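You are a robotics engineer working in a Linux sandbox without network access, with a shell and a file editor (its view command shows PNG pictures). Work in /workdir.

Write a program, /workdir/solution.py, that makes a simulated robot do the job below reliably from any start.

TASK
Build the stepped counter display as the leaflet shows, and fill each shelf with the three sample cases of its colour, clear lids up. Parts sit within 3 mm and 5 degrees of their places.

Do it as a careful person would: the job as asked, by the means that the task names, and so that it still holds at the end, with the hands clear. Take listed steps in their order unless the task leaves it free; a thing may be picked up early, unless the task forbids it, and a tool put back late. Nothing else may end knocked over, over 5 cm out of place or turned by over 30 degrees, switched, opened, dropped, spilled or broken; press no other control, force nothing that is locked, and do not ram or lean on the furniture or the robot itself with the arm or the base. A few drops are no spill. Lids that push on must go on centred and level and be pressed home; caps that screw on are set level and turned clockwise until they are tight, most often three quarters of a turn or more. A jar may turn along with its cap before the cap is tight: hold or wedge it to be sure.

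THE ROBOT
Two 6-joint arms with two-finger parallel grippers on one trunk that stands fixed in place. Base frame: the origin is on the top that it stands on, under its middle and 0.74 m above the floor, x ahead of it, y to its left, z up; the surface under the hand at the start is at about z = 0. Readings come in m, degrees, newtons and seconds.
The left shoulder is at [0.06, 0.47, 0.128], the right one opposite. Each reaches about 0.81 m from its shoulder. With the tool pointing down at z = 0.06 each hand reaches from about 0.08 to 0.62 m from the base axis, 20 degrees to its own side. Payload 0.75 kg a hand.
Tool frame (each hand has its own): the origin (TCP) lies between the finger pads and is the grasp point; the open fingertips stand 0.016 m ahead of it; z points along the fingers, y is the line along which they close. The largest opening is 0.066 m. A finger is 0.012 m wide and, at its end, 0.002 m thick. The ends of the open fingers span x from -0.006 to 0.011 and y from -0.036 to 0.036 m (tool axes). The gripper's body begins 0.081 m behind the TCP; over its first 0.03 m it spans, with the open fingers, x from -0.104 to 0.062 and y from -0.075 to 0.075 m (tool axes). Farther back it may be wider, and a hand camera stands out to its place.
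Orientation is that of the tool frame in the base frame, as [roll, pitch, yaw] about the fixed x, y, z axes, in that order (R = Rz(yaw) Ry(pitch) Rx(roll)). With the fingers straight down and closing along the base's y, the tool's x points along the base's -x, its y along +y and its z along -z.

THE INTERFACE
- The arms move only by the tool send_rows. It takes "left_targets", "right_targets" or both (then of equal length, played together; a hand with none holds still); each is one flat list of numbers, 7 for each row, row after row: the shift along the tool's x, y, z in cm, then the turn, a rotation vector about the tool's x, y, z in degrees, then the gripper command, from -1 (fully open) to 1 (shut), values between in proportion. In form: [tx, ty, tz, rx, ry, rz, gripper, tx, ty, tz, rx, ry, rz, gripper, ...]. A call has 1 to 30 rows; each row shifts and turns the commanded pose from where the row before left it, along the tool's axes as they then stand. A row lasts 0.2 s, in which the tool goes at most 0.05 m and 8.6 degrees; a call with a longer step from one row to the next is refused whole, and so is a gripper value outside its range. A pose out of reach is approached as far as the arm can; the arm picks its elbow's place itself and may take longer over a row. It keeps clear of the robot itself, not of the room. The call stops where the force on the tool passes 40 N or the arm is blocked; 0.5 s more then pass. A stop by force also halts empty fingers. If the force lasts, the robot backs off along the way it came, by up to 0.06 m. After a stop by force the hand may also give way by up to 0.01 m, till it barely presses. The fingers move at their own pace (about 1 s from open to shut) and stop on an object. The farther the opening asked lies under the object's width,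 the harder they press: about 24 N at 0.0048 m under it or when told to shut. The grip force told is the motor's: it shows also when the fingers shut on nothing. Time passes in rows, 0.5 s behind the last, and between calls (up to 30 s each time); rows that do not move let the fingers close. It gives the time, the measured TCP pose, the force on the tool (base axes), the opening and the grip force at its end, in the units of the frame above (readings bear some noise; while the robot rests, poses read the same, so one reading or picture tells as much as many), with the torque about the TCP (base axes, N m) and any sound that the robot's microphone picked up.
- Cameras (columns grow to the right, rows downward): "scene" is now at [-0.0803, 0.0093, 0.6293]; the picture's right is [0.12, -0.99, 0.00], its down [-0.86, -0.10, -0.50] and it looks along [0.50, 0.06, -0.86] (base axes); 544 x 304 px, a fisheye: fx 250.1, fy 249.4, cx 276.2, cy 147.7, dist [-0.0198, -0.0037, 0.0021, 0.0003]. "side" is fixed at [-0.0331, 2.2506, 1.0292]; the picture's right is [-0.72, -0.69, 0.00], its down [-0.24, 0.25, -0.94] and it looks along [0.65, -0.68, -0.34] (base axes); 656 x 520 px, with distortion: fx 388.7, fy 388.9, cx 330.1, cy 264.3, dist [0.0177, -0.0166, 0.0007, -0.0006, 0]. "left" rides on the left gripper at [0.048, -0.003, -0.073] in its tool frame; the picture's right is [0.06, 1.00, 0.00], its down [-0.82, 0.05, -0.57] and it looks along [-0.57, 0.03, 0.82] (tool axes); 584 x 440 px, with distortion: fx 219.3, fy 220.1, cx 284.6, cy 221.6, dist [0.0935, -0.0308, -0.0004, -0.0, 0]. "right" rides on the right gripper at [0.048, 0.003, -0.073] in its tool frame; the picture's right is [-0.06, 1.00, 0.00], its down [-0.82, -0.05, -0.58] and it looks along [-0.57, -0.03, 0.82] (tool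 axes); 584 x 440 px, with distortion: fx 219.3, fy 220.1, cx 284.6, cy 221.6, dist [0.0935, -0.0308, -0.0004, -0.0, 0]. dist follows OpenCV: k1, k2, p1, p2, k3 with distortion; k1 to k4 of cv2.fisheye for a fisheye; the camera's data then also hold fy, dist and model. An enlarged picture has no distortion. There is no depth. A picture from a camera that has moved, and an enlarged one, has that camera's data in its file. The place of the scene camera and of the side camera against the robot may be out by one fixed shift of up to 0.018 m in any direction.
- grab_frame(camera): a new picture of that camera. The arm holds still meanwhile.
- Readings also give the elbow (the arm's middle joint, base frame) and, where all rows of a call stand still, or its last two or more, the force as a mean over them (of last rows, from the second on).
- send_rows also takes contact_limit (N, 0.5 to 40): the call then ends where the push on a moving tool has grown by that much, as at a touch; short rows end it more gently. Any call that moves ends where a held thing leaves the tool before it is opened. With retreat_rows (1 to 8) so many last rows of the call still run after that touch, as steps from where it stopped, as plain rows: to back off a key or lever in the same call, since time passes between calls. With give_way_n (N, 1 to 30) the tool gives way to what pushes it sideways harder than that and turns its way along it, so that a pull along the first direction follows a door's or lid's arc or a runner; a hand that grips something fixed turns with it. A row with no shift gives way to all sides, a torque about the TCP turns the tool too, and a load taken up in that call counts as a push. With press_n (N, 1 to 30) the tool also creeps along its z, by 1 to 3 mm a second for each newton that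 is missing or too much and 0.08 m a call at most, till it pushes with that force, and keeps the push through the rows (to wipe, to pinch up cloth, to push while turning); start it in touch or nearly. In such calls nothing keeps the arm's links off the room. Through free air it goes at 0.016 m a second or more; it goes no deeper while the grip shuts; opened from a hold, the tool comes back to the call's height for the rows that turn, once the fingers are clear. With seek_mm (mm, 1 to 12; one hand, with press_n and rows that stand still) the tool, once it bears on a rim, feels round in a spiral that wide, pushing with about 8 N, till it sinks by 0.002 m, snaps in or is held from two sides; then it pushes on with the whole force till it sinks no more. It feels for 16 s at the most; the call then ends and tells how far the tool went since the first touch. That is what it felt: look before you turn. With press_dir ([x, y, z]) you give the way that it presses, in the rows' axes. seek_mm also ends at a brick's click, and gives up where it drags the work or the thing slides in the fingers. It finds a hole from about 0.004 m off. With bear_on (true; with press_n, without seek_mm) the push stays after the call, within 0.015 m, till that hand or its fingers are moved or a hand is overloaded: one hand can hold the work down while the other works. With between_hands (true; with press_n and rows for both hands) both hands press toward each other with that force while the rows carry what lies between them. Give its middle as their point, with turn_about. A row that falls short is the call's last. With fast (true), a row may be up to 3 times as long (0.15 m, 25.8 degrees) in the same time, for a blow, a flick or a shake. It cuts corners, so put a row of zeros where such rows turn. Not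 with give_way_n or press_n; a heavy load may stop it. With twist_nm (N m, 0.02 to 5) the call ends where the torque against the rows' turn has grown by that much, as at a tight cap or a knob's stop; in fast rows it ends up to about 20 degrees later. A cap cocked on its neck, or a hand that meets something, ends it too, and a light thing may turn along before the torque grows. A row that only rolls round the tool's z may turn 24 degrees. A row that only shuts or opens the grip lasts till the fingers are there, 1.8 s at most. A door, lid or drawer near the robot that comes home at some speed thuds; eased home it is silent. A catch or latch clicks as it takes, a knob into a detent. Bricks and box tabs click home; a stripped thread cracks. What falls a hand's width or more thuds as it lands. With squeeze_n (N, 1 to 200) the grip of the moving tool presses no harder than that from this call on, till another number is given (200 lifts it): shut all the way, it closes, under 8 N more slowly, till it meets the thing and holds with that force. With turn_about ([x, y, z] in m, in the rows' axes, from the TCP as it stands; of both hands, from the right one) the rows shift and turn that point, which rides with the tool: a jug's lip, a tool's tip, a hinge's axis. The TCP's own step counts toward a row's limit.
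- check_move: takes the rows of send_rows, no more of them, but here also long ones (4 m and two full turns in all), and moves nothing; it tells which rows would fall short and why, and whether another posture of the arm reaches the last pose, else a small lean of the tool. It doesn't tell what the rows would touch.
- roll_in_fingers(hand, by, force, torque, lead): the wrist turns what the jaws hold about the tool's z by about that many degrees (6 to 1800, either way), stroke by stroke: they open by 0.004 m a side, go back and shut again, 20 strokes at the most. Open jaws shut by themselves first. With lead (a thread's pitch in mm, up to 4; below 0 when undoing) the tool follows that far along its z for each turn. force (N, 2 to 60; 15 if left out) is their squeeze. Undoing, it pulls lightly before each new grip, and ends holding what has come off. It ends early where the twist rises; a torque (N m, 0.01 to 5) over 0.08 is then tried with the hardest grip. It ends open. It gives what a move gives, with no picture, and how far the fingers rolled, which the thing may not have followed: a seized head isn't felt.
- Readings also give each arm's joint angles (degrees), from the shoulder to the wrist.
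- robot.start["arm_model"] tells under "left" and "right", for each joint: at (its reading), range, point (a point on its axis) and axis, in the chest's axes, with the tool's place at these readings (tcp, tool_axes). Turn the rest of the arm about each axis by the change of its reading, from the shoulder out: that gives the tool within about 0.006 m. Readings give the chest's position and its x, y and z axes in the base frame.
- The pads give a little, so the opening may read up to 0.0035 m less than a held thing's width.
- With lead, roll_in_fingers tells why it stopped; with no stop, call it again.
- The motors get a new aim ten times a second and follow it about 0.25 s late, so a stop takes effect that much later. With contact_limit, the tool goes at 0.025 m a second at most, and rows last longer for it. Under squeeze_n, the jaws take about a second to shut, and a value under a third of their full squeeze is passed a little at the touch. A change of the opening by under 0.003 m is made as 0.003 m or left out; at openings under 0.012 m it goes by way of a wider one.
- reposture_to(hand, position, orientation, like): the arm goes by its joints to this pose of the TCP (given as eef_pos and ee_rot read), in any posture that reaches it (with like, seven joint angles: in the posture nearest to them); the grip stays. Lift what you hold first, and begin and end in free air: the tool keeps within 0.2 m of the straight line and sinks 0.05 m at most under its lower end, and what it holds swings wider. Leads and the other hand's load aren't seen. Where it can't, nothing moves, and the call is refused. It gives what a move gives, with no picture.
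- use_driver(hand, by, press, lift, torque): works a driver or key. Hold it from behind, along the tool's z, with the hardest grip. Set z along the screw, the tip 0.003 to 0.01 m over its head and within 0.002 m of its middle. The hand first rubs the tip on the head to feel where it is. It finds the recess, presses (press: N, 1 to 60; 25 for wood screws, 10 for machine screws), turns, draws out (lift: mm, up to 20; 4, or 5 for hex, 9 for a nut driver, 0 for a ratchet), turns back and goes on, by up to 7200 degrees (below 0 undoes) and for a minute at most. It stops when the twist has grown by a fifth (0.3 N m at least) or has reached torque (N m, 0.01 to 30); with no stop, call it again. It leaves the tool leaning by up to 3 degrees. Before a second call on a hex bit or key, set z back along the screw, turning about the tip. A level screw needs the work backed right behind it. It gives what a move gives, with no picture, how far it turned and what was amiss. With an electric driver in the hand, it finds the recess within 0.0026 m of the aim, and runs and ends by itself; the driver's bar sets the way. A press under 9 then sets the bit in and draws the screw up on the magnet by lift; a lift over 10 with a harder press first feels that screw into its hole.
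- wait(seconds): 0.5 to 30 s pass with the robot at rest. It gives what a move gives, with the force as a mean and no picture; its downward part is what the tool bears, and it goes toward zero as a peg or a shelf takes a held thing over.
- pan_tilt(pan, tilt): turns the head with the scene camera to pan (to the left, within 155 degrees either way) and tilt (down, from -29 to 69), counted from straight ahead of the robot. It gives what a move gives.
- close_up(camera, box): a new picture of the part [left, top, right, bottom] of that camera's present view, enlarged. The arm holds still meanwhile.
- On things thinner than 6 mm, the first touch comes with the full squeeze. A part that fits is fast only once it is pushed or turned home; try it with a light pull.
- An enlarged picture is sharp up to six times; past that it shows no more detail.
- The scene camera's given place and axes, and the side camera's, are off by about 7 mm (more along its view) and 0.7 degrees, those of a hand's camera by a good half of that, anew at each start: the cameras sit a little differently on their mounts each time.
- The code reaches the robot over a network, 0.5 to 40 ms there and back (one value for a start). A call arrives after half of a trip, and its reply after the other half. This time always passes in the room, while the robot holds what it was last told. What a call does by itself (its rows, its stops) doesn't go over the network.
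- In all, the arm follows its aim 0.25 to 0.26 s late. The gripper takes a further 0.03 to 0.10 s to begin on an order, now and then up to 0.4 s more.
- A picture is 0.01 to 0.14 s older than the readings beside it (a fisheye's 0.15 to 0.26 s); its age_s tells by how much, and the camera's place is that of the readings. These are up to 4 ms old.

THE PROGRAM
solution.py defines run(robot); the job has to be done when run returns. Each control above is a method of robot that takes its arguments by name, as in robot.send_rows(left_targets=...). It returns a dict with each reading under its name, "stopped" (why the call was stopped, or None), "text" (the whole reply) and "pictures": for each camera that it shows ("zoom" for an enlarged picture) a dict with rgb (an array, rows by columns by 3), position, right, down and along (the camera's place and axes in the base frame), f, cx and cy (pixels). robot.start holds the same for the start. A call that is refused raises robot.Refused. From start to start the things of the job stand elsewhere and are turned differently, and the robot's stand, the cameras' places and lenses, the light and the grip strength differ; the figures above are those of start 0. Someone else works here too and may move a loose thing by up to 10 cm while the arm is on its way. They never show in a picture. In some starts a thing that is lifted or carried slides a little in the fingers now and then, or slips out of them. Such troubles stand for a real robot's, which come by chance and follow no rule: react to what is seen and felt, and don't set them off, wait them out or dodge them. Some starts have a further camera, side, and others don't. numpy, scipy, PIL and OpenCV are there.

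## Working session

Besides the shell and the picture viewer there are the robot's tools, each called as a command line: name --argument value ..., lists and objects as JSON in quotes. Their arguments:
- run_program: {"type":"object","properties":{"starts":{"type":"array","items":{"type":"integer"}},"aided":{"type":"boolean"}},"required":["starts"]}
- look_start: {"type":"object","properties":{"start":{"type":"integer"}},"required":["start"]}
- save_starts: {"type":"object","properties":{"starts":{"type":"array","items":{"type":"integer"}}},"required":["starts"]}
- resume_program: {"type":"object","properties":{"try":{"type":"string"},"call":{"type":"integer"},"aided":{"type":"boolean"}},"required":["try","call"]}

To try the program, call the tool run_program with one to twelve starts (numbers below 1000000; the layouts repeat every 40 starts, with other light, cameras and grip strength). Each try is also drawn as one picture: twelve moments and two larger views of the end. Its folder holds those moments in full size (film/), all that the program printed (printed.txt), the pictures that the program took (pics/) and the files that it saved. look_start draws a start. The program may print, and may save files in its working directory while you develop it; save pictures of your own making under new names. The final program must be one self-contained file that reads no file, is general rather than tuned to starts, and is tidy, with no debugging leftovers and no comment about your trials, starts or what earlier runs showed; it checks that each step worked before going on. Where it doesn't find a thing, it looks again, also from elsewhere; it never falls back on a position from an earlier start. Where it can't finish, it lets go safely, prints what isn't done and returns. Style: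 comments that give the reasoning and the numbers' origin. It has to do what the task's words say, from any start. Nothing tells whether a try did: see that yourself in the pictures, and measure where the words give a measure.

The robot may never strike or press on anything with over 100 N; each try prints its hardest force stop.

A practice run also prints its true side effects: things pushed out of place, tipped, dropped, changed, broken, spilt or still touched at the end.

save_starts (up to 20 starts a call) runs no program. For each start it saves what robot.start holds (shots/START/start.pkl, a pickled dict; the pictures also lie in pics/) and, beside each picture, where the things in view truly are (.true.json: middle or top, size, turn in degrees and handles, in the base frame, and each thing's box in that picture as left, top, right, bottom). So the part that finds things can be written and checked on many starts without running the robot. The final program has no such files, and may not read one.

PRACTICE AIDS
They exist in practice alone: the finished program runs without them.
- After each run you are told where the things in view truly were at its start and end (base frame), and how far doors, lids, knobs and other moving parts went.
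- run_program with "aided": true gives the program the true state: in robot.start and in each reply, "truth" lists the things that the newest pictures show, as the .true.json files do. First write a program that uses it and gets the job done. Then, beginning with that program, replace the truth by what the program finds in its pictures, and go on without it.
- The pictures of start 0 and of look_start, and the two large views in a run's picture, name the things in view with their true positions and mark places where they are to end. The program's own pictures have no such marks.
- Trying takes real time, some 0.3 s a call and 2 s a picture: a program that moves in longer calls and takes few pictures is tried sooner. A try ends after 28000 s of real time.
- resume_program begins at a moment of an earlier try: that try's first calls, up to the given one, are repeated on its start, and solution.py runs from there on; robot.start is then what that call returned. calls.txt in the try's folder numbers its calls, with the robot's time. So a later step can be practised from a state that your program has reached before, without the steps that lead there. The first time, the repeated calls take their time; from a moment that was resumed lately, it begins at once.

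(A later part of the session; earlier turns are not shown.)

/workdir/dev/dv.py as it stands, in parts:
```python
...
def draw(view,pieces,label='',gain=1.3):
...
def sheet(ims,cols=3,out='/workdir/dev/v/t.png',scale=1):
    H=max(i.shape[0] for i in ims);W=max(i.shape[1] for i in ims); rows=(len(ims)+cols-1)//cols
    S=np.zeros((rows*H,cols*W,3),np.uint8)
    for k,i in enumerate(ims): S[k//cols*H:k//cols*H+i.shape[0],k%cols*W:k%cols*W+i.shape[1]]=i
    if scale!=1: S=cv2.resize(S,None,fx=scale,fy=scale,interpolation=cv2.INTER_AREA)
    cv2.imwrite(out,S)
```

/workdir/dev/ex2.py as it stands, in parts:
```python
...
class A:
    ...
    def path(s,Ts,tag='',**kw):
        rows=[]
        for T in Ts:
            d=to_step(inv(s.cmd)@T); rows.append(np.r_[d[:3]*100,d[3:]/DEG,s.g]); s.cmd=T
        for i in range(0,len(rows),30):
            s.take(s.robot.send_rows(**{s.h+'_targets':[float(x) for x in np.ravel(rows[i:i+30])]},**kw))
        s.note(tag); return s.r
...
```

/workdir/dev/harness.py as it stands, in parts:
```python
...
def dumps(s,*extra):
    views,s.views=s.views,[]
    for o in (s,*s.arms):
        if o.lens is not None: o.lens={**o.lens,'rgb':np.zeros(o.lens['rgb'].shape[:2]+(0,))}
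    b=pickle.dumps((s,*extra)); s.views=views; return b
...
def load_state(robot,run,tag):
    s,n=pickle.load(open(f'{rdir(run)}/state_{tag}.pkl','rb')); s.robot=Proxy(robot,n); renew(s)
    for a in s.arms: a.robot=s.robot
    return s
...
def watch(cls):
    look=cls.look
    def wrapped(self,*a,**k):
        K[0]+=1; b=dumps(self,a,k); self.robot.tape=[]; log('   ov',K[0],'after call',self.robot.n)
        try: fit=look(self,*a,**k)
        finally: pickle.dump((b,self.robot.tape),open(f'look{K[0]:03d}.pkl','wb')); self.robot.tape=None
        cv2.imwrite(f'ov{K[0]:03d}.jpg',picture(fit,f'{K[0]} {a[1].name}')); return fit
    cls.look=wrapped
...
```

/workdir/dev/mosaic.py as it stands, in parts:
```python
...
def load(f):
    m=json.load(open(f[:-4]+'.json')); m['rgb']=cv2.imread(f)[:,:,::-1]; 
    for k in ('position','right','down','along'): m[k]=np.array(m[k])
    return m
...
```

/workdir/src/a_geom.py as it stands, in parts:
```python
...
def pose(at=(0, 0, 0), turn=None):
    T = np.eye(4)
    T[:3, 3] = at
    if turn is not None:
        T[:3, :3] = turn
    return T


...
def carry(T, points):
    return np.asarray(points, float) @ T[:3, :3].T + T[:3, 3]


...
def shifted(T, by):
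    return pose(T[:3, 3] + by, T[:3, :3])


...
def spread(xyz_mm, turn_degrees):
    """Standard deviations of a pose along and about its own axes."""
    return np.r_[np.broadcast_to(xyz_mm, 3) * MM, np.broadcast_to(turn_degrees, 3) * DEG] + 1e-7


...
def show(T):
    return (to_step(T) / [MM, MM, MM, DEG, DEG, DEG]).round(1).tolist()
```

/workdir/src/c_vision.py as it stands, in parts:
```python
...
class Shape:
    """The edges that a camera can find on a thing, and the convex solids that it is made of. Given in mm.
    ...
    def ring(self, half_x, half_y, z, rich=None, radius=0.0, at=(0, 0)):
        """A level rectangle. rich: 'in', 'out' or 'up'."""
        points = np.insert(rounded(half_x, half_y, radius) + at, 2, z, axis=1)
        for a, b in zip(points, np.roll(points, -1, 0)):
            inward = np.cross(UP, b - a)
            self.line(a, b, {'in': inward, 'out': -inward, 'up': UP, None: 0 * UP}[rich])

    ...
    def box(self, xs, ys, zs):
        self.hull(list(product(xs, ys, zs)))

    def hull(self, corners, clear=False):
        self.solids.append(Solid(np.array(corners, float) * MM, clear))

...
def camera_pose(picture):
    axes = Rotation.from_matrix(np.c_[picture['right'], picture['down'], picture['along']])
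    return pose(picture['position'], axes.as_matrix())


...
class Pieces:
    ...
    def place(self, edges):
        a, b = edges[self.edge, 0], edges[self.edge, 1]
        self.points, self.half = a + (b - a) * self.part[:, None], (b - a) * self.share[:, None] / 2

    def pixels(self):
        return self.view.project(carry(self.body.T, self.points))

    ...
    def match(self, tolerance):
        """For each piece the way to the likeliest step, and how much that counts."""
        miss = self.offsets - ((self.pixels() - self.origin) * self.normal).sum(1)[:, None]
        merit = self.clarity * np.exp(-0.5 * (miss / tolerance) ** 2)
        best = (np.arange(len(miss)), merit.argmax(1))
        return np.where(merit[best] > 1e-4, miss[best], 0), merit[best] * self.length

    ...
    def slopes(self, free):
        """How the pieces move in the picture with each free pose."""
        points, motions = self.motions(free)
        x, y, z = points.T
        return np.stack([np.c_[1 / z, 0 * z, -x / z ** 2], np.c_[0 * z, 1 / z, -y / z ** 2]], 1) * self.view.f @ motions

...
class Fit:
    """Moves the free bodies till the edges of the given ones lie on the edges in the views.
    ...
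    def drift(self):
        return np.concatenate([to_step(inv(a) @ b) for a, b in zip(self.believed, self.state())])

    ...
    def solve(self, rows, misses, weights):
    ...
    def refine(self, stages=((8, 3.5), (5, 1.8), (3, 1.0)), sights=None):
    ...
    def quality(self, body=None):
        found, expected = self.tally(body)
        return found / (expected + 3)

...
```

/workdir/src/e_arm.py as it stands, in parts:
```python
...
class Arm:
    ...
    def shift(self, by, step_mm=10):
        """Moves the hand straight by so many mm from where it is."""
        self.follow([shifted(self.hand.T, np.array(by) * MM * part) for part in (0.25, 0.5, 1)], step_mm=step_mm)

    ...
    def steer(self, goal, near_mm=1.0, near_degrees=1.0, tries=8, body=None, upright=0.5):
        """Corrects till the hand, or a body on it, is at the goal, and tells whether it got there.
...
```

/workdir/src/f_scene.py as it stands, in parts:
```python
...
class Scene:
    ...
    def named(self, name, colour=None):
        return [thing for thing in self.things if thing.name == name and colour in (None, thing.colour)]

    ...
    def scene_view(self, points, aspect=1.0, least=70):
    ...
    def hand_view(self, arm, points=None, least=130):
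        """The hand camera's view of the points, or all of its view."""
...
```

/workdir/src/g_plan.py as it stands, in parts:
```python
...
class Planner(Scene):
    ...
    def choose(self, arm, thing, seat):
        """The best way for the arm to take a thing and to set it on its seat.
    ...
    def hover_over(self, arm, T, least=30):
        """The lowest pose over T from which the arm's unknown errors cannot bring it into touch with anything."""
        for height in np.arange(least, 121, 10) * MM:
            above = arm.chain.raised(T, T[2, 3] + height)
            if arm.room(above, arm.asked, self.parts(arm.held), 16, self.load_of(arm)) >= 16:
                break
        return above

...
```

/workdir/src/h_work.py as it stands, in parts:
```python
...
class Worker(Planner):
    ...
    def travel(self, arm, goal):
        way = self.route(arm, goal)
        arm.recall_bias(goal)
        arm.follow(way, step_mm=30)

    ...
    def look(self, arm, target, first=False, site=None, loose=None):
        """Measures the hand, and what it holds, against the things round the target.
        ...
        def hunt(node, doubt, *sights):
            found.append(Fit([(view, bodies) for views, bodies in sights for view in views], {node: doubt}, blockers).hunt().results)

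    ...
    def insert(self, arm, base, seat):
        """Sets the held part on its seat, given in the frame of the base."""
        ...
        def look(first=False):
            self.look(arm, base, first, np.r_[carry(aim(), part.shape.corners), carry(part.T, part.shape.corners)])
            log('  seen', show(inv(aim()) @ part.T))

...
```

View /workdir/dev/v/t.png

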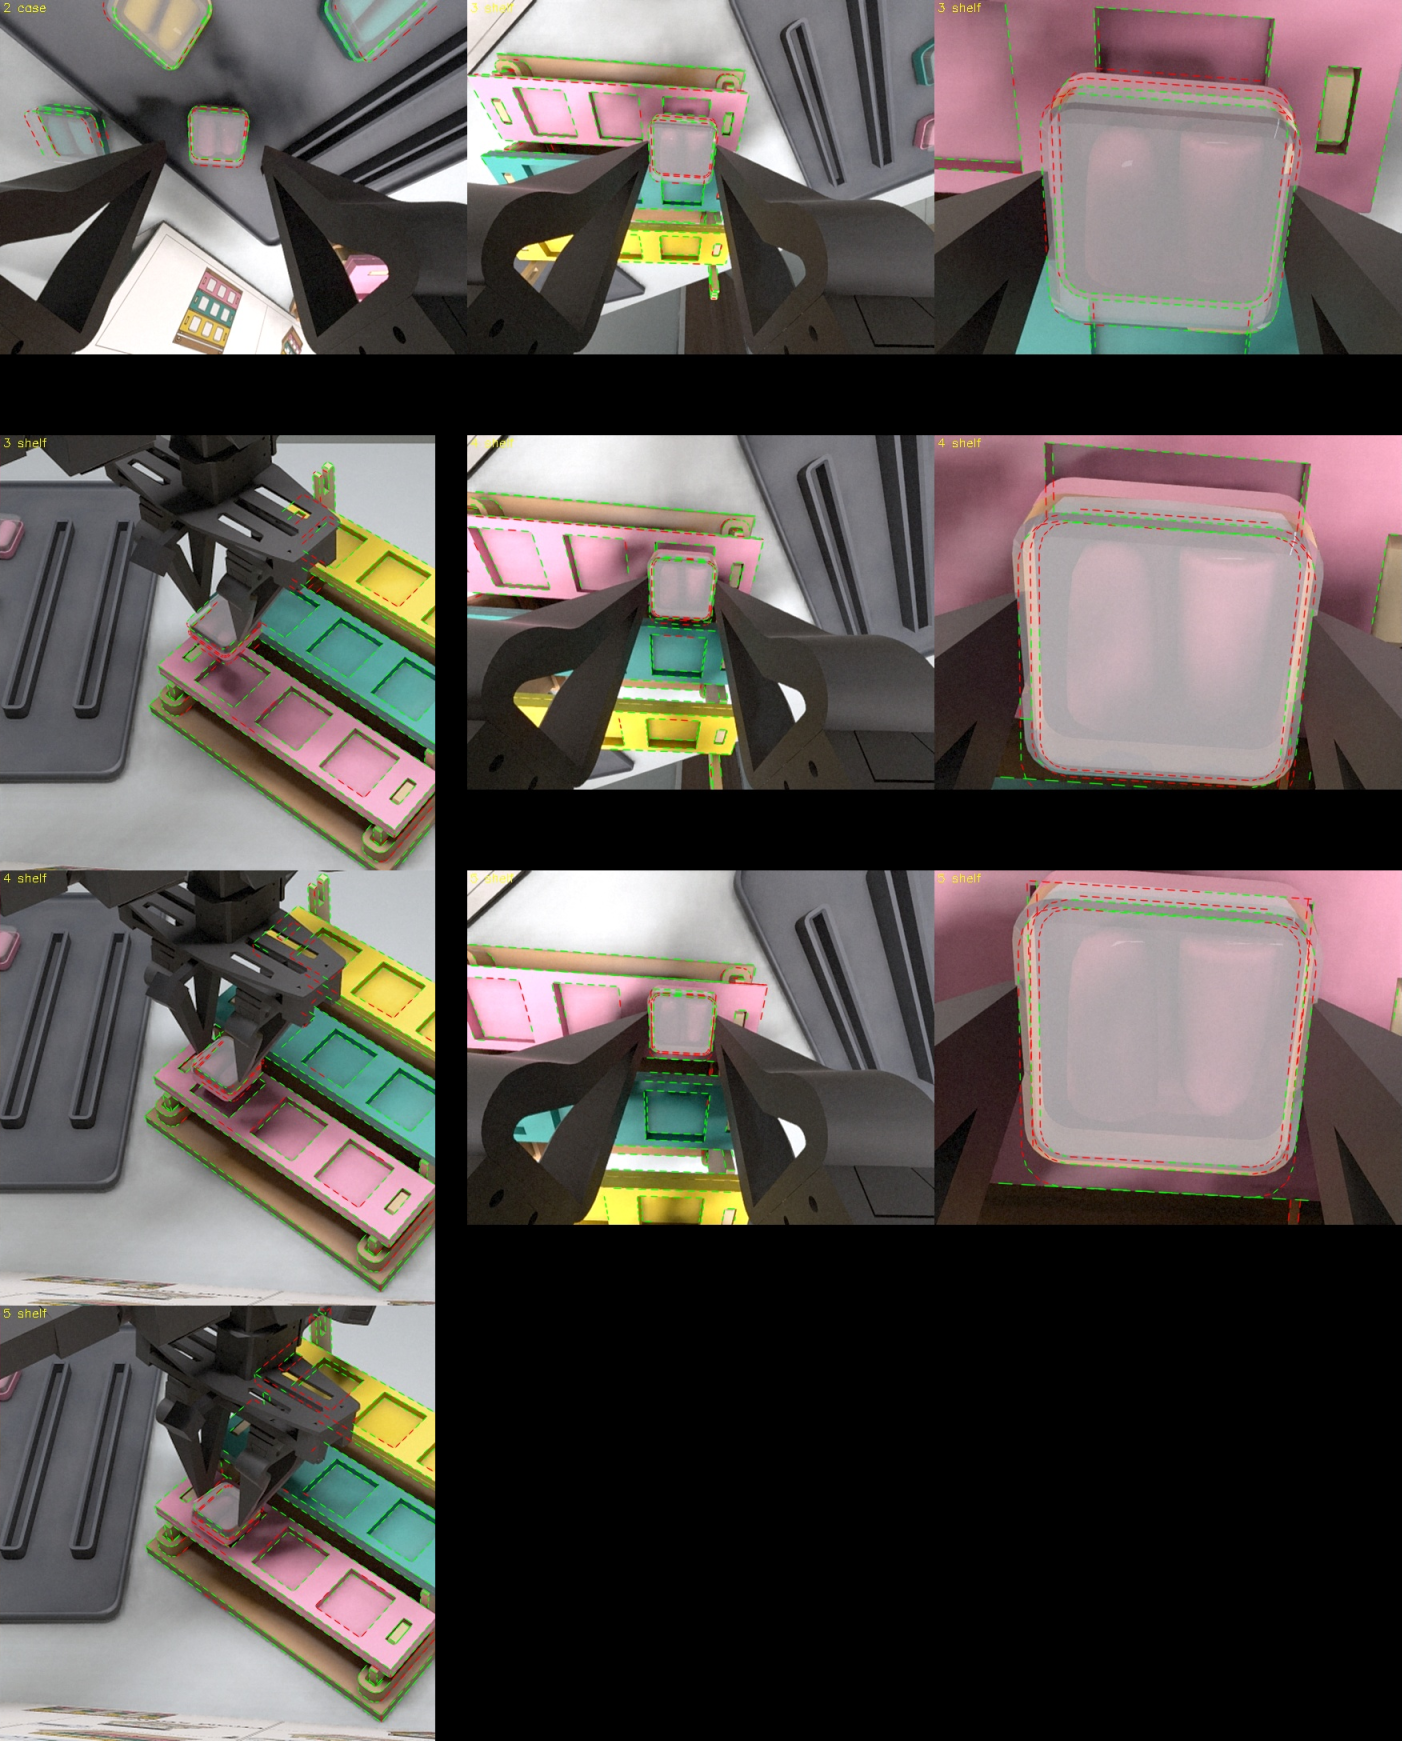

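```bash
cd /workdir; grep -v steer runs/033*/log.txt | cut -c1-260 | head -40; ls runs/033*/pics | head -50
```

```text
pink 1.0 [-4.5, 0.0, 27.0, -180.0, 0.0, 0.0] 52
   ov 1 after call 360
look left case q0.51 all0.57 [[55, 47, 47, 41, 46]]  bias [1.6, 9.0, -1.9, -2.0, 1.2, 3.8] 
   ov 2 after call 365
look left case q0.48 all0.60 [[64]]  bias [1.6, 9.1, -2.4, -1.6, 1.0, 3.8] 
at case [0.4, 0.8, -0.4, 0.5, 1.0, -0.5]
opening 33.9
lifted 33.9 [389.6, 293.8, 38.8, 0.0, 0.0, 45.7]
STATE pink54 call 375
   ov 3 after call 376
look left shelf q0.86 all0.75 [[273], [17, 17], [170, 169]] held0.50 bias [4.5, 11.3, -0.3, -2.7, 1.4, 2.8] [1.6, -0.3, 0.6, -0.9, -4.6, 0.5]
  seen [0.4, 0.3, 50.4, -0.9, 5.0, -0.7]
   ov 4 after call 383
look left shelf q0.82 all0.68 [[261], [13], [168]] held0.36 bias [5.5, 10.3, -0.1, -2.2, 1.4, 3.0] [0.9, -0.2, 0.0, -0.4, -13.4, 0.6]
  seen [-5.8, -0.2, 16.3, 0.5, 8.3, 0.1]
  lower [-0.4, 0.4, 8.6] [0.2, -0.3, 6.4] [0.3, -0.5, 4.3] [0.3, -0.5, 4.2] [-0.1, -0.4, 4.0] [-0.5, -0.1, 3.8] [-1.0, 0.0, 3.7] [-1.2, 0.1, 3.2]
   ov 5 after call 399
look left shelf q0.65 all0.64 [[232], [17], [123]] held0.42 bias [5.0, 10.2, 0.0, -2.2, 1.4, 2.7] [1.0, -0.1, -0.0, -0.2, -13.7, 0.5]
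  seen [-1.1, -0.2, 2.5, 0.9, 0.9, -0.4]
   ov 6 after call 408
look left shelf q0.83 all0.68 [[231], [15], [145]] held0.40 bias [5.0, 11.1, -0.2, -2.3, 1.4, 2.6] [2.9, -0.2, 0.1, -0.1, -19.3, 0.7]
  seen [-1.2, -0.4, 15.3, 0.1, 6.1, -0.2]
  lower [0.2, -0.0, 8.3] [-0.2, 0.2, 6.3] [0.2, 0.0, 4.0] [-0.0, 0.1, 3.9] [-0.1, 0.1, 3.9] [-0.2, 0.2, 3.9] [-0.1, 0.2, 3.6] [-0.4, 0.3, 3.5]
   ov 7 after call 422
look left shelf q0.66 all0.62 [[211], [12], [104]] held0.41 bias [5.6, 10.9, -0.2, -2.5, 1.4, 2.2] [4.0, -0.1, -2.5, -0.0, -19.2, 0.5]
  seen [-1.5, -0.3, 5.3, 0.9, 0.6, -0.4]
   ov 8 after call 428
look left shelf q0.77 all0.65 [[209], [10], [115]] held0.40 bias [5.9, 11.7, 0.1, -2.1, 1.3, 2.2] [3.4, -0.3, -1.1, -0.2, -19.1, 0.5]
  seen [0.3, -0.7, 16.4, -0.7, -0.1, 0.0]
  lower [0.8, 0.4, 5.6] [0.2, 0.2, 5.4] [-0.2, 0.3, 5.3] [-0.5, 0.3, 5.2] [-0.7, 0.3, 5.1]
   ov 9 after call 441
look left shelf q0.75 all0.64 [[204], [10], [109]] held0.41 bias [5.5, 11.1, 0.3, -2.1, 1.2, 2.4] [4.0, -0.2, -3.1, -0.4, -18.8, 0.5]
  seen [-0.3, 0.5, 7.9, -0.3, 0.4, 0.3]
   ov 10 after call 447
look left shelf q0.84 all0.66 [[210], [9], [113]] held0.37 bias [5.8, 11.5, -0.1, -2.2, 1.2, 2.3] [6.3, -0.2, -2.1, -0.3, -22.0, 0.3]
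  seen [0.4, 0.5, 13.3, 0.0, 3.0, 0.2]
  lower [2.2, -0.0, 13.0] [1.4, 0.0, 12.0] [1.5, -0.1, 11.8] [0.7, 0.3, 11.3] [1.6, 0.0, 7.0] [1.5, 0.1, 6.9] [1.1, 0.1, 7.1]
   ov 11 after call 462
look left shelf q0.80 all0.64 [[209], [11], [103]] held0.33 bias [5.8, 11.4, 0.1, -2.1, 1.2, 2.2] [6.4, 0.2, -1.4, 0.4, -24.2, 0.4]
  seen [0.3, 0.2, 6.6, 0.9, 4.1, -0.1]
412_zoom.json
412_zoom.png
417_zoom.json
417_zoom.png
428_zoom.json
428_zoom.png
429_zoom.json
429_zoom.png
431_zoom.json
431_zoom.png
436_zoom.json
436_zoom.png
437_zoom.json
437_zoom.png
438_zoom.json
438_zoom.png
452_zoom.json
452_zoom.png
453_zoom.json
453_zoom.png
454_zoom.json
454_zoom.png
462_zoom.json
462_zoom.png
463_zoom.json
463_zoom.png
464_zoom.json
464_zoom.png
476_zoom.json
476_zoom.png
477_zoom.json
477_zoom.png
478_zoom.json
478_zoom.png
482_zoom.json
482_zoom.png
483_zoom.json
483_zoom.png
484_zoom.json
484_zoom.png
496_zoom.json
496_zoom.png
497_zoom.json
497_zoom.png
498_zoom.json
498_zoom.png
502_zoom.json
502_zoom.png
503_zoom.json
503_zoom.png
```

```bash
cd /workdir/dev; cat > t21.py <<'E'
from harness import *
import os
fs=sorted(glob.glob('/workdir/runs/033_start1/pics/*.png'))
ims=[]
def crop(n,box,s):
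    im=cv2.imread(f'/workdir/runs/033_start1/pics/{n}_zoom.png'); 
    if box: im=im[box[1]:box[3],box[0]:box[2]]
    im=(255*(im/255.)**(1/1.3)).astype(np.uint8)
    return cv2.resize(im,None,fx=s,fy=s,interpolation=cv2.INTER_CUBIC)
for f in fs[:12]:
    m=json.load(open(f.replace('.png','.json'))); print(os.path.basename(f),round(m['f']),np.round(m['position'],3))
sheet([crop(431,(100,60,500,440),1.7),crop(438,(70,40,500,440),1.6),crop(429,(200,160,360,300),4.2),crop(437,(200,160,360,300),4.2)],2)
E
python3 t21.py
```

```text
412_zoom.png 227 [0.41 0.31 0.14]
417_zoom.png 227 [0.41 0.31 0.13]
428_zoom.png 227 [0.36 0.11 0.19]
429_zoom.png 1423 [-0.06 -0.    0.65]
431_zoom.png 842 [0.36 0.11 0.19]
436_zoom.png 227 [0.37 0.1  0.16]
437_zoom.png 1418 [-0.06 -0.    0.65]
438_zoom.png 994 [0.37 0.1  0.16]
452_zoom.png 227 [0.37 0.09 0.15]
453_zoom.png 1416 [-0.06 -0.    0.65]
454_zoom.png 994 [0.37 0.09 0.15]
462_zoom.png 227 [0.37 0.09 0.16]
```

View /workdir/dev/v/t.png

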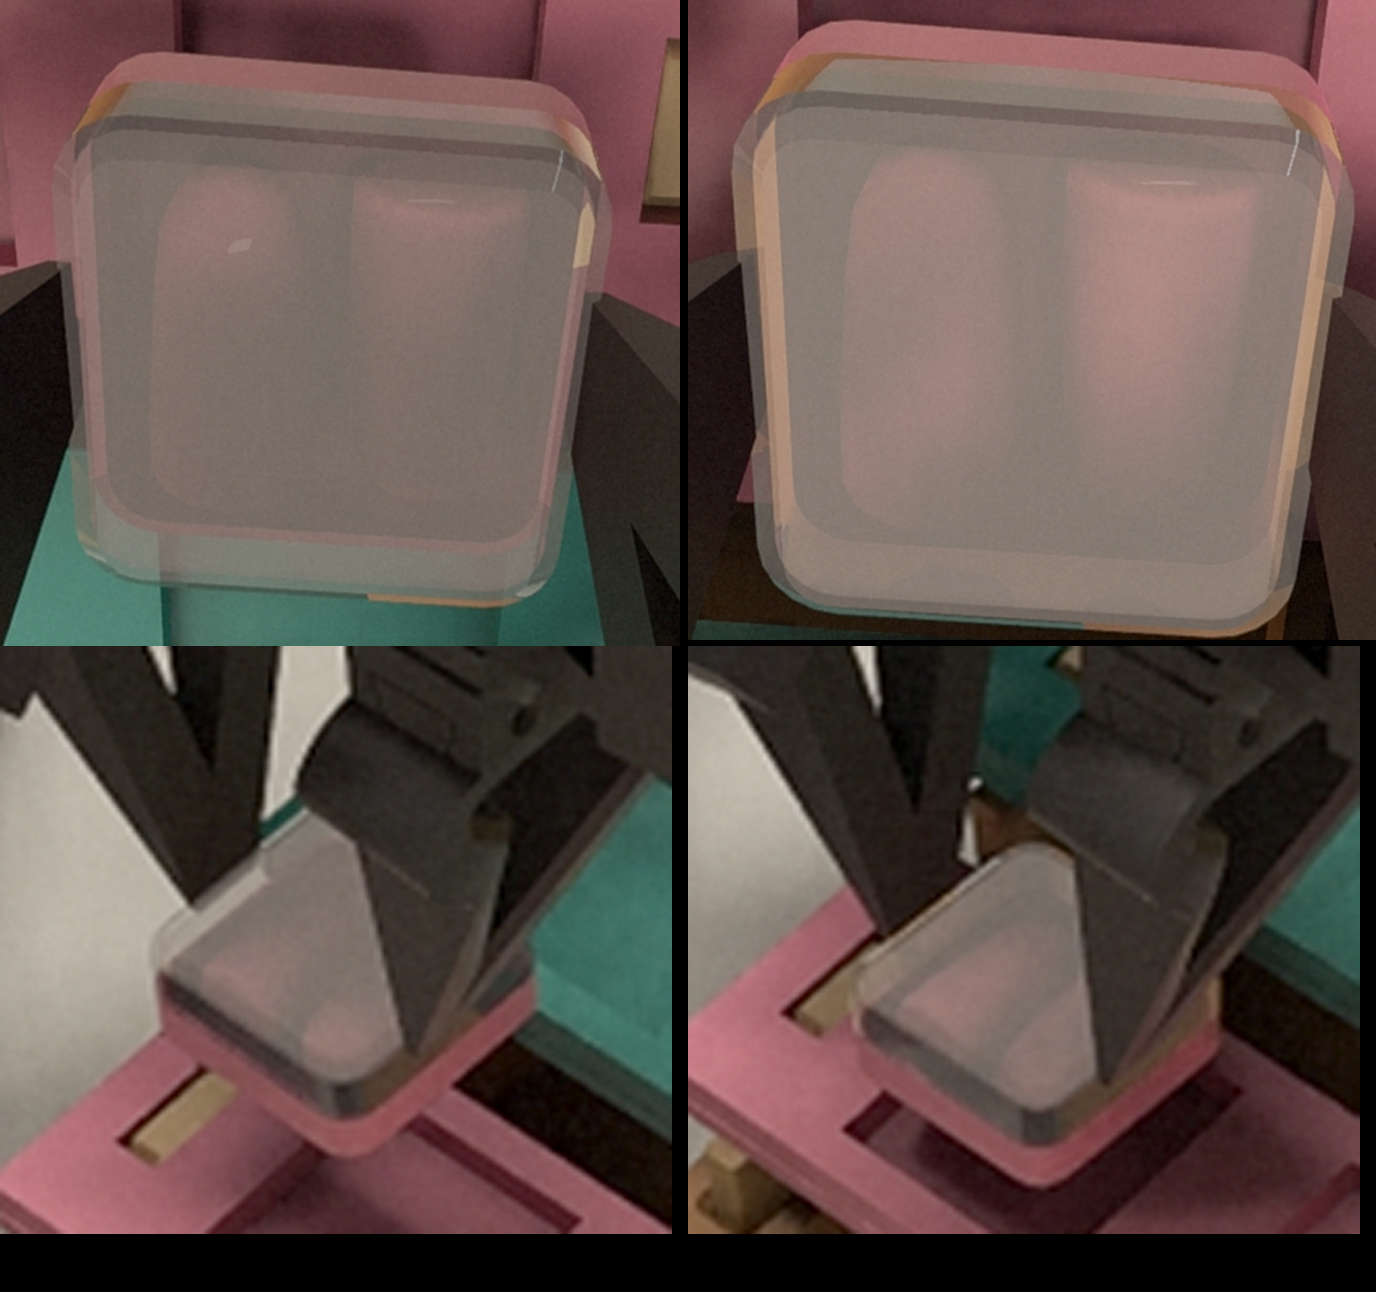

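```bash
cd /workdir; cat > solution.py <<'E'
import sys; sys.path.insert(0,'/workdir/dev')
from harness import *
from h_work import *
watch(Worker)
@guarded
def run(robot):
    s=load_state(robot,32,'shelves'); P=s.named('plinth')[0]; a=s.left
    k=0
    for b in [s.named('case',c)[i] for c,i in (('pink',0),('teal',0),('yellow',0),('teal',2),('yellow',2),('pink',2))]:
        S=s.named('shelf',b.colour)[0]
        m,hold,op,T=s.choose(a,b,S.T@pose((0,54*MM,POCKET_FLOOR*MM))); log(b.colour,m,show(hold),op,show(b.T))
        a.asked=op
        s.travel(a, s.hover_over(a,b.T@hold)); s.look(a,b,True)
        a.steer(shifted(b.T@hold,UP*0.019),1.5,1.0); s.look(a,b)
        v=s.hand_view(a,carry(b.T,b.shape.corners*1.3),least=60); w=s.scene_view(carry(b.T,b.shape.corners),least=50)
        views=s.views; k+=1
        open(f'case{k}.pkl','wb').write(dumps(s,b,v,w))
        cv2.imwrite(f'case{k}.png',np.hstack([draw(v,[]),draw(w,[])[:440]]))
        a.shift((0,0,30))
E

```

```text
(no output)
```

resume_program --try "runs/032_start1" --call 358

```text
start 1: the program ran to its end; ended at 406 s after 11 calls; force stops 0; side effects: none; picture: runs/034_start1/film.png
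truly, at the start (base frame, m): display plinth middle [0.498, -0.008, 0.011], turned 84.0 degrees; stepped cheek middle [0.48, 0.187, 0.055], turned 90.0 degrees; stepped cheek middle [0.48, 0.235, 0.055], turned 90.0 degrees; display shelf middle [0.508, -0.296, 0.009], turned 80.0 degrees; sample case middle [0.48, 0.345, 0.013], turned 83.0 degrees; sample case middle [0.555, 0.285, 0.013], turned 83.0 degrees; sample case middle [0.384, 0.284, 0.013], turned -45.0 degrees; display shelf middle [0.435, -0.283, 0.009], turned 80.0 degrees; sample case middle [0.563, 0.419, 0.013], turned -130.0 degrees; sample case middle [0.31, 0.346, 0.009], turned 131.0 degrees; sample case middle [0.48, 0.285, 0.013], turned 98.0 degrees; display shelf middle [0.581, -0.31, 0.009], turned 80.0 degrees; sample case middle [0.405, 0.345, 0.013], turned 98.0 degrees; sample case middle [0.423, 0.418, 0.013], turned -31.0 degrees; sample case middle [0.555, 0.345, 0.013], turned 88.0 degrees; header sign middle [0.374, -0.272, 0.042], turned 80.0 degrees
truly, at the end (base frame, m): display plinth middle [0.408, 0.005, 0.011], turned -128.0 degrees; stepped cheek middle [0.462, 0.074, 0.06], turned -128.0 degrees; stepped cheek middle [0.354, -0.065, 0.06], turned -128.0 degrees; display shelf middle [0.361, 0.042, 0.038], turned -128.0 degrees; sample case middle [0.48, 0.345, 0.013], turned 83.0 degrees; sample case middle [0.555, 0.285, 0.013], turned 83.0 degrees; sample case middle [0.384, 0.284, 0.013], turned -45.0 degrees; display shelf middle [0.401, 0.01, 0.06], turned -128.0 degrees; sample case middle [0.563, 0.419, 0.013], turned -130.0 degrees; sample case middle [0.31, 0.346, 0.009], turned 131.0 degrees; sample case middle [0.48, 0.285, 0.013], turned 98.0 degrees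; display shelf middle [0.443, -0.023, 0.082], turned 52.0 degrees; sample case middle [0.405, 0.345, 0.013], turned 98.0 degrees; sample case middle [0.423, 0.418, 0.013], turned -31.0 degrees; sample case middle [0.555, 0.345, 0.013], turned 88.0 degrees; header sign middle [0.374, -0.272, 0.042], turned 80.0 degrees
Traceback (most recent call last):
  File "/workdir/dev/harness.py", line 56, in run
    try: f(robot)
         ~^^^^^^^
  File "solution.py", line 18, in run
    cv2.imwrite(f'case{k}.png',np.hstack([draw(v,[]),draw(w,[])[:440]]))
                               ~~~~~~~~~^^^^^^^^^^^^^^^^^^^^^^^^^^^^^^^
ValueError: all the input array dimensions except for the concatenation axis must match exactly, but along dimension 0, the array at index 0 has size 443 and the array at index 1 has size 440
```

```bash
cd /workdir; sed -i '/cv2.imwrite(f.case/d' solution.py
```

```text
(no output)
```

resume_program --try "runs/032_start1" --call 358

```text
start 1: the program ran to its end; ended at 461 s after 68 calls; force stops 0; side effects: none; picture: runs/035_start1/film.png
truly, at the start (base frame, m): display plinth middle [0.498, -0.008, 0.011], turned 84.0 degrees; stepped cheek middle [0.48, 0.187, 0.055], turned 90.0 degrees; stepped cheek middle [0.48, 0.235, 0.055], turned 90.0 degrees; display shelf middle [0.508, -0.296, 0.009], turned 80.0 degrees; sample case middle [0.48, 0.345, 0.013], turned 83.0 degrees; sample case middle [0.555, 0.285, 0.013], turned 83.0 degrees; sample case middle [0.384, 0.284, 0.013], turned -45.0 degrees; display shelf middle [0.435, -0.283, 0.009], turned 80.0 degrees; sample case middle [0.563, 0.419, 0.013], turned -130.0 degrees; sample case middle [0.31, 0.346, 0.009], turned 131.0 degrees; sample case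 middle [0.48, 0.285, 0.013], turned 98.0 degrees; display shelf middle [0.581, -0.31, 0.009], turned 80.0 degrees; sample case middle [0.405, 0.345, 0.013], turned 98.0 degrees; sample case middle [0.423, 0.418, 0.013], turned -31.0 degrees; sample case middle [0.555, 0.345, 0.013], turned 88.0 degrees; header sign middle [0.374, -0.272, 0.042], turned 80.0 degrees
truly, at the end (base frame, m): display plinth middle [0.408, 0.005, 0.011], turned -128.0 degrees; stepped cheek middle [0.462, 0.074, 0.06], turned -128.0 degrees; stepped cheek middle [0.354, -0.065, 0.06], turned -128.0 degrees; display shelf middle [0.361, 0.042, 0.038], turned -128.0 degrees; sample case middle [0.48, 0.345, 0.013], turned 83.0 degrees; sample case middle [0.555, 0.285, 0.013], turned 83.0 degrees; sample case middle [0.384, 0.284, 0.013], turned -45.0 degrees; display shelf middle [0.401, 0.01, 0.06], turned -128.0 degrees; sample case middle [0.563, 0.419, 0.013], turned -130.0 degrees; sample case middle [0.31, 0.346, 0.009], turned 131.0 degrees; sample case middle [0.48, 0.285, 0.013], turned 98.0 degrees; display shelf middle [0.443, -0.023, 0.082], turned 52.0 degrees; sample case middle [0.405, 0.345, 0.013], turned 98.0 degrees; sample case middle [0.423, 0.418, 0.013], turned -31.0 degrees; sample case middle [0.555, 0.345, 0.013], turned 88.0 degrees; header sign middle [0.374, -0.272, 0.042], turned 80.0 degrees
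```

```bash
cd /workdir/dev; grep -v steer ../runs/035*/log.txt | cut -c1-200; cat > t22.py <<'E'
from harness import *
ims=[]
for k in range(1,7):
    s,b,v,w=pickle.load(open(f'/workdir/runs/035_start1/case{k}.pkl','rb'))
    ims.append(cv2.resize(draw(v,[],gain=1.6)[:440,60:524],None,fx=1,fy=1))
sheet(ims,3)
E
python3 t22.py
```

```text
pink 1.0 [-4.5, 0.0, 27.0, -180.0, 0.0, 0.0] 52 [387.7, 294.8, 4.0, 0.0, 0.0, 45.4]
   ov 1 after call 360
look left case q0.53 all0.56 [[54, 49, 49, 47]]  bias [1.2, 8.8, -2.0, -1.7, 1.1, 3.7] 
   ov 2 after call 364
look left case q0.53 all0.62 [[63, 62]]  bias [1.6, 8.8, -2.1, -1.6, 0.9, 3.8] 
teal 0.8818035287125318 [-3.1, 0.0, 27.3, -179.8, 0.0, 7.9] 52 [566.1, 429.6, 4.0, -0.0, -0.0, 51.7]
   ov 3 after call 370
look left case q0.60 all0.60 [[32]]  bias [3.4, 8.1, -0.1, -1.1, 1.2, 2.9] 
   ov 4 after call 378
look left case q0.61 all0.60 [[34]]  bias [3.3, 8.2, 0.2, -0.5, 1.4, 2.9] 
yellow 0.48106666666667525 [4.1, -0.0, 27.1, -173.9, 0.0, 46.6] 52 [425.9, 427.9, 4.0, 0.0, 0.0, 59.6]
   ov 5 after call 384
look left case q0.58 all0.55 [[45, 46, 46, 46]]  bias [5.4, 7.7, 4.3, -0.5, 0.8, 3.9] 
   ov 6 after call 388
look left case q0.56 all0.54 [[42]]  bias [5.3, 7.8, 3.6, -0.5, 0.6, 4.2] 
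teal 0.8818035287125318 [-3.1, 0.0, 27.3, -179.8, 0.0, 7.9] 52 [483.8, 295.8, 4.0, 0.0, 0.0, 7.3]
   ov 7 after call 394
look left case q0.45 all0.57 [[50, 49, 51]]  bias [1.4, 11.0, 1.4, -2.8, 0.1, 3.2] 
   ov 8 after call 400
look left case q0.45 all0.56 [[48]]  bias [1.0, 10.9, 0.8, -3.1, -0.2, 3.4] 
yellow 0.48106666666667525 [4.1, -0.0, 27.1, -173.9, 0.0, 46.6] 52 [559.6, 356.2, 4.0, 0.0, 0.0, 86.8]
   ov 9 after call 406
look left case q0.52 all0.54 [[40, 42, 41, 40, 41, 41]]  bias [6.3, 11.4, 6.2, -0.6, -0.3, 3.6] 
   ov 10 after call 410
look left case q0.51 all0.53 [[43, 43, 42, 41]]  bias [7.0, 12.0, 5.8, -0.7, 0.0, 3.7] 
pink 1.0 [-4.5, 0.0, 27.0, -180.0, 0.0, 0.0] 52 [559.5, 296.4, 4.0, -0.0, 0.0, 83.4]
   ov 11 after call 416
look left case q0.54 all0.60 [[48, 47]]  bias [2.6, 9.6, -0.3, -1.7, -0.2, 2.7] 
   ov 12 after call 421
look left case q0.52 all0.59 [[59]]  bias [2.7, 9.7, -0.2, -1.6, -0.3, 2.6] 
```

View /workdir/dev/v/t.png

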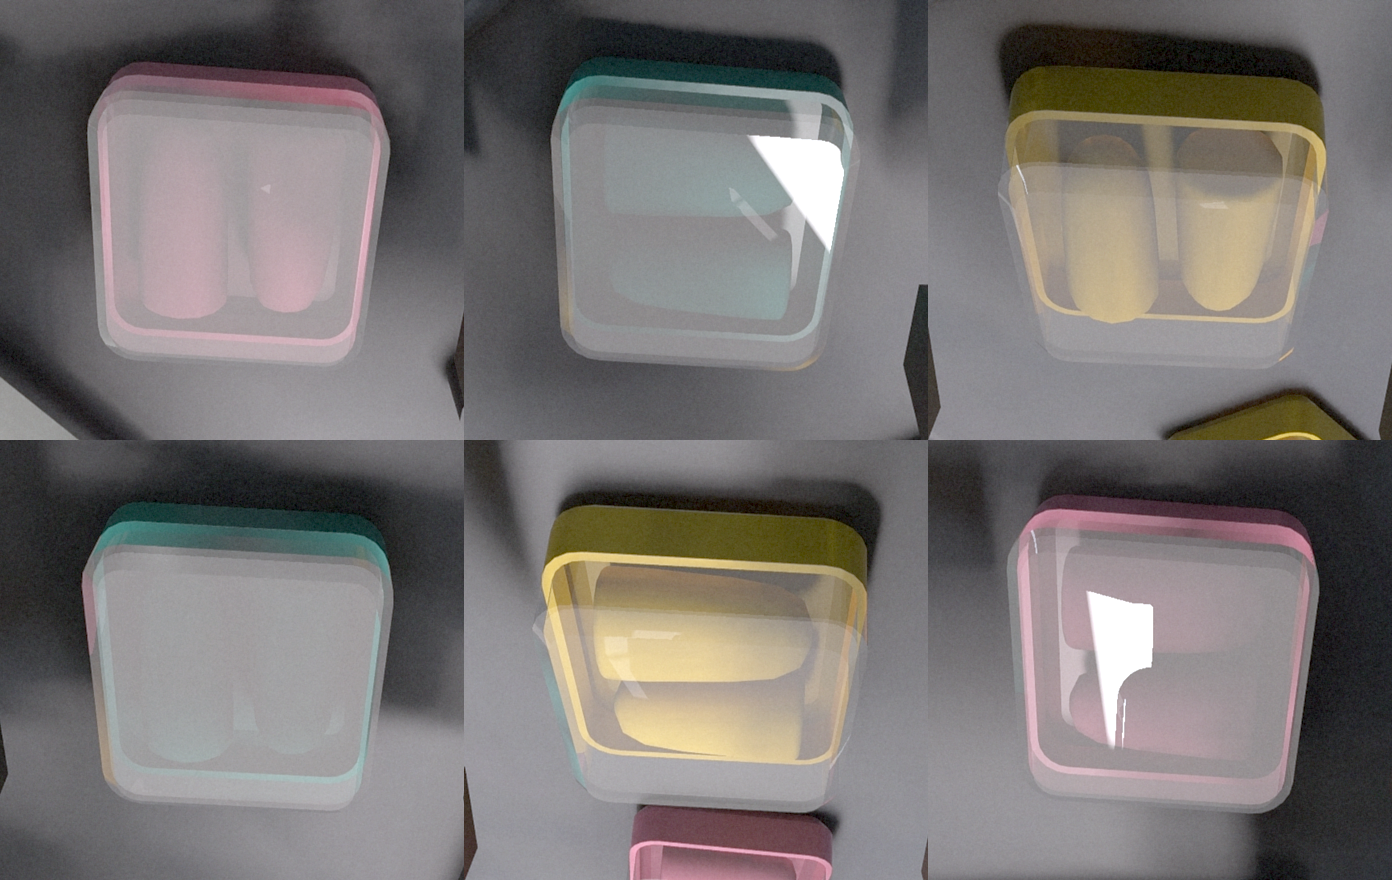

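```bash
cd /workdir/dev; cat > t23.py <<'E'
from harness import *
from h_work import *
import h_work; h_work.log=lambda *a:None
def mk(p):
    a,r,h,ai,ri,zc,at,rt,al,a0=p
    s=Shape(turns=4)
    s.ring(a0,a0,0,'up',r); s.ring(a,a,h,'in',r); s.ring(ai,ai,h,'out',ri); s.ring(al,al,zc,None,r); s.ring(at,at,18,None,rt)
    corners=[(u*x,b*y) for u in(-1,1) for b in(-1,1) for x,y in((17.4,13),(13,17.4))]
    s.hull([(x,y,z) for x,y in corners for z in(0,h-0.1)]); s.hull([(x,y,z) for x,y in corners for z in(h,18)],clear=True)
    return s
p=np.array([17.5,4.8,8,16.3,3.7,16.8,16.3,3.7,17.5,17.5]); names='a r h ai ri zc at rt al a0'.split()
sig=np.array([0.02,1,1,1,1,1,1,1,.5,.3])
sh=mk(p); fits=[]
for k in range(1,7):
    s,b,v,w=pickle.load(open(f'/workdir/runs/035_start1/case{k}.pkl','rb')); b.shape=sh
    F=Fit([(v,[b])],{b:spread(1.5,1.0)},[b]); F.hunt(); F.refine(); fits.append((F,b)); print(F.results,round(F.quality(),2),show(inv(F.believed[0])@b.local))
for it,(w,tol) in enumerate([(8,3.5),(7,3),(6,2.5),(5,2),(4,1.5),(4,1.2),(4,1.2)]):
    N=np.diag(sig**-2.); g=np.zeros(len(p)); D=[(mk(p+np.eye(len(p))[j]*.01).edges-sh.edges) for j in range(len(p))]
    for F,b in fits:
        F.refine(((w,tol),)); n=6; A=np.zeros((n+len(p),)*2); bb=np.zeros(n+len(p)); A[:n,:n]=np.diag(F.weight); bb[:n]=-F.weight*F.drift()
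        for pc in F.pieces:
            J=np.einsum('ni,nij->nj',pc.normal,pc.slopes(F.free)); px=pc.pixels(); C=np.zeros((len(px),len(p))); E=sh.edges
            for j in range(len(p)): pc.place(E+D[j]); C[:,j]=((pc.pixels()-px)*pc.normal).sum(1)/1e-2
            pc.place(E); J=np.c_[J,C]; m,wt=pc.match(tol); wt=wt/tol**2; A+=(J.T*wt)@J; bb+=(J.T*wt)@m
        K=A[n:,:n]@np.linalg.inv(A[:n,:n]); N+=A[n:,n:]-K@A[:n,n:]; g+=bb[n:]-K@bb[:n]
    p=p+np.linalg.solve(N,g); sh=mk(p)
    for F,b in fits: b.shape=sh
    print(dict(zip(names,p.round(2).tolist())),[round(float(F.refine(((w,tol),)).quality()),2) for F,_ in fits])
for F,b in fits: print(show(inv(F.believed[0])@b.local))
sheet([draw(F.sights[0][0],F.pieces,gain=1.6)[:440,60:524] for F,_ in fits],3)
E
python3 t23.py
```

```text
[68, 63, 40] 0.46 [0.5, -0.4, -1.9, -0.6, 1.7, -0.1]
[57, 73, 54, 32, 62, 70] 0.47 [-1.0, -0.4, -1.1, -0.5, 2.4, -0.5]
[48, 48, 54, 53, 54, 45] 0.47 [-3.7, 0.5, -3.3, 1.2, 2.7, -0.2]
[58, 55] 0.43 [-1.6, 0.6, -2.4, 1.0, 1.9, 0.1]
[73, 72, 72] 0.54 [-3.0, -0.5, -2.7, -0.9, 2.0, 1.8]
[61, 63, 74] 0.5 [-1.2, -0.3, -4.2, -0.0, 1.0, -0.7]
{'a': 17.49, 'r': 4.51, 'h': 8.37, 'ai': 16.32, 'ri': 3.58, 'zc': 16.73, 'at': 16.15, 'rt': 3.4, 'al': 17.38, 'a0': 17.25} [0.44, 0.46, 0.45, 0.44, 0.52, 0.42]
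{'a': 17.49, 'r': 4.38, 'h': 8.51, 'ai': 16.33, 'ri': 3.43, 'zc': 16.68, 'at': 16.0, 'rt': 3.04, 'al': 17.29, 'a0': 17.12} [0.51, 0.49, 0.48, 0.44, 0.51, 0.45]
{'a': 17.49, 'r': 4.47, 'h': 8.69, 'ai': 16.35, 'ri': 3.43, 'zc': 16.72, 'at': 15.91, 'rt': 2.75, 'al': 17.29, 'a0': 17.07} [0.53, 0.51, 0.55, 0.5, 0.49, 0.54]
{'a': 17.48, 'r': 4.55, 'h': 8.79, 'ai': 16.35, 'ri': 3.51, 'zc': 16.75, 'at': 15.88, 'rt': 2.63, 'al': 17.3, 'a0': 17.07} [0.55, 0.52, 0.57, 0.52, 0.56, 0.56]
{'a': 17.48, 'r': 4.6, 'h': 8.82, 'ai': 16.36, 'ri': 3.57, 'zc': 16.76, 'at': 15.88, 'rt': 2.64, 'al': 17.32, 'a0': 17.08} [0.55, 0.54, 0.58, 0.54, 0.57, 0.57]
{'a': 17.48, 'r': 4.62, 'h': 8.85, 'ai': 16.36, 'ri': 3.6, 'zc': 16.77, 'at': 15.89, 'rt': 2.66, 'al': 17.33, 'a0': 17.08} [0.55, 0.56, 0.58, 0.54, 0.57, 0.58]
{'a': 17.48, 'r': 4.64, 'h': 8.88, 'ai': 16.37, 'ri': 3.62, 'zc': 16.79, 'at': 15.9, 'rt': 2.72, 'al': 17.33, 'a0': 17.09} [0.55, 0.56, 0.58, 0.54, 0.58, 0.57]
[0.4, -0.2, -0.4, 0.7, 4.3, -0.1]
[0.4, -0.1, 0.5, 1.2, 0.4, -1.0]
[0.1, 0.1, -0.9, 0.9, 0.5, -0.0]
[-0.2, -0.4, -0.0, -1.4, 1.0, 1.1]
[0.3, -0.8, -0.6, -0.4, 0.2, 1.2]
[-0.3, -0.2, -1.2, 0.1, 1.4, -1.0]
```

View /workdir/dev/v/t.png

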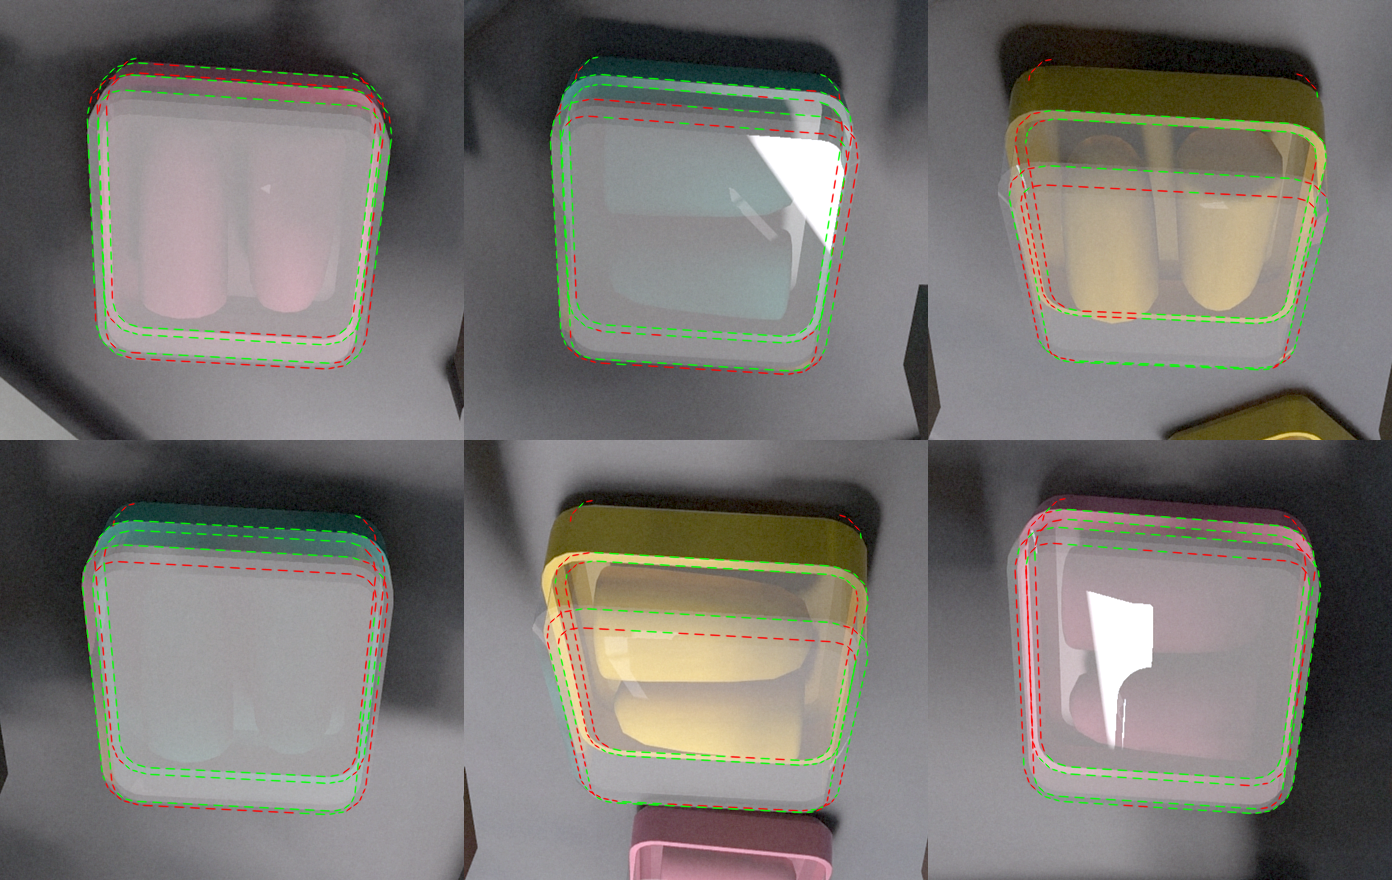

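```bash
cd /workdir/dev; cat > t22.py <<'E'
from harness import *
ims=[]
for k in (5,1):
    s,b,v,w=pickle.load(open(f'/workdir/runs/035_start1/case{k}.pkl','rb'))
    g=cv2.GaussianBlur(v.log,(0,0),0.9); d=np.sqrt((cv2.Sobel(g,-1,1,0)**2+cv2.Sobel(g,-1,0,1)**2).sum(2))/8
    d=np.clip(d/0.035,0,1); im=(255*(1-d)).astype(np.uint8)[40:400,110:480]
    ims.append(cv2.cvtColor(cv2.resize(im,None,fx=1.9,fy=1.9,interpolation=cv2.INTER_CUBIC),cv2.COLOR_GRAY2BGR))
sheet(ims,2)
E
python3 t22.py
```

```text
(no output)
```

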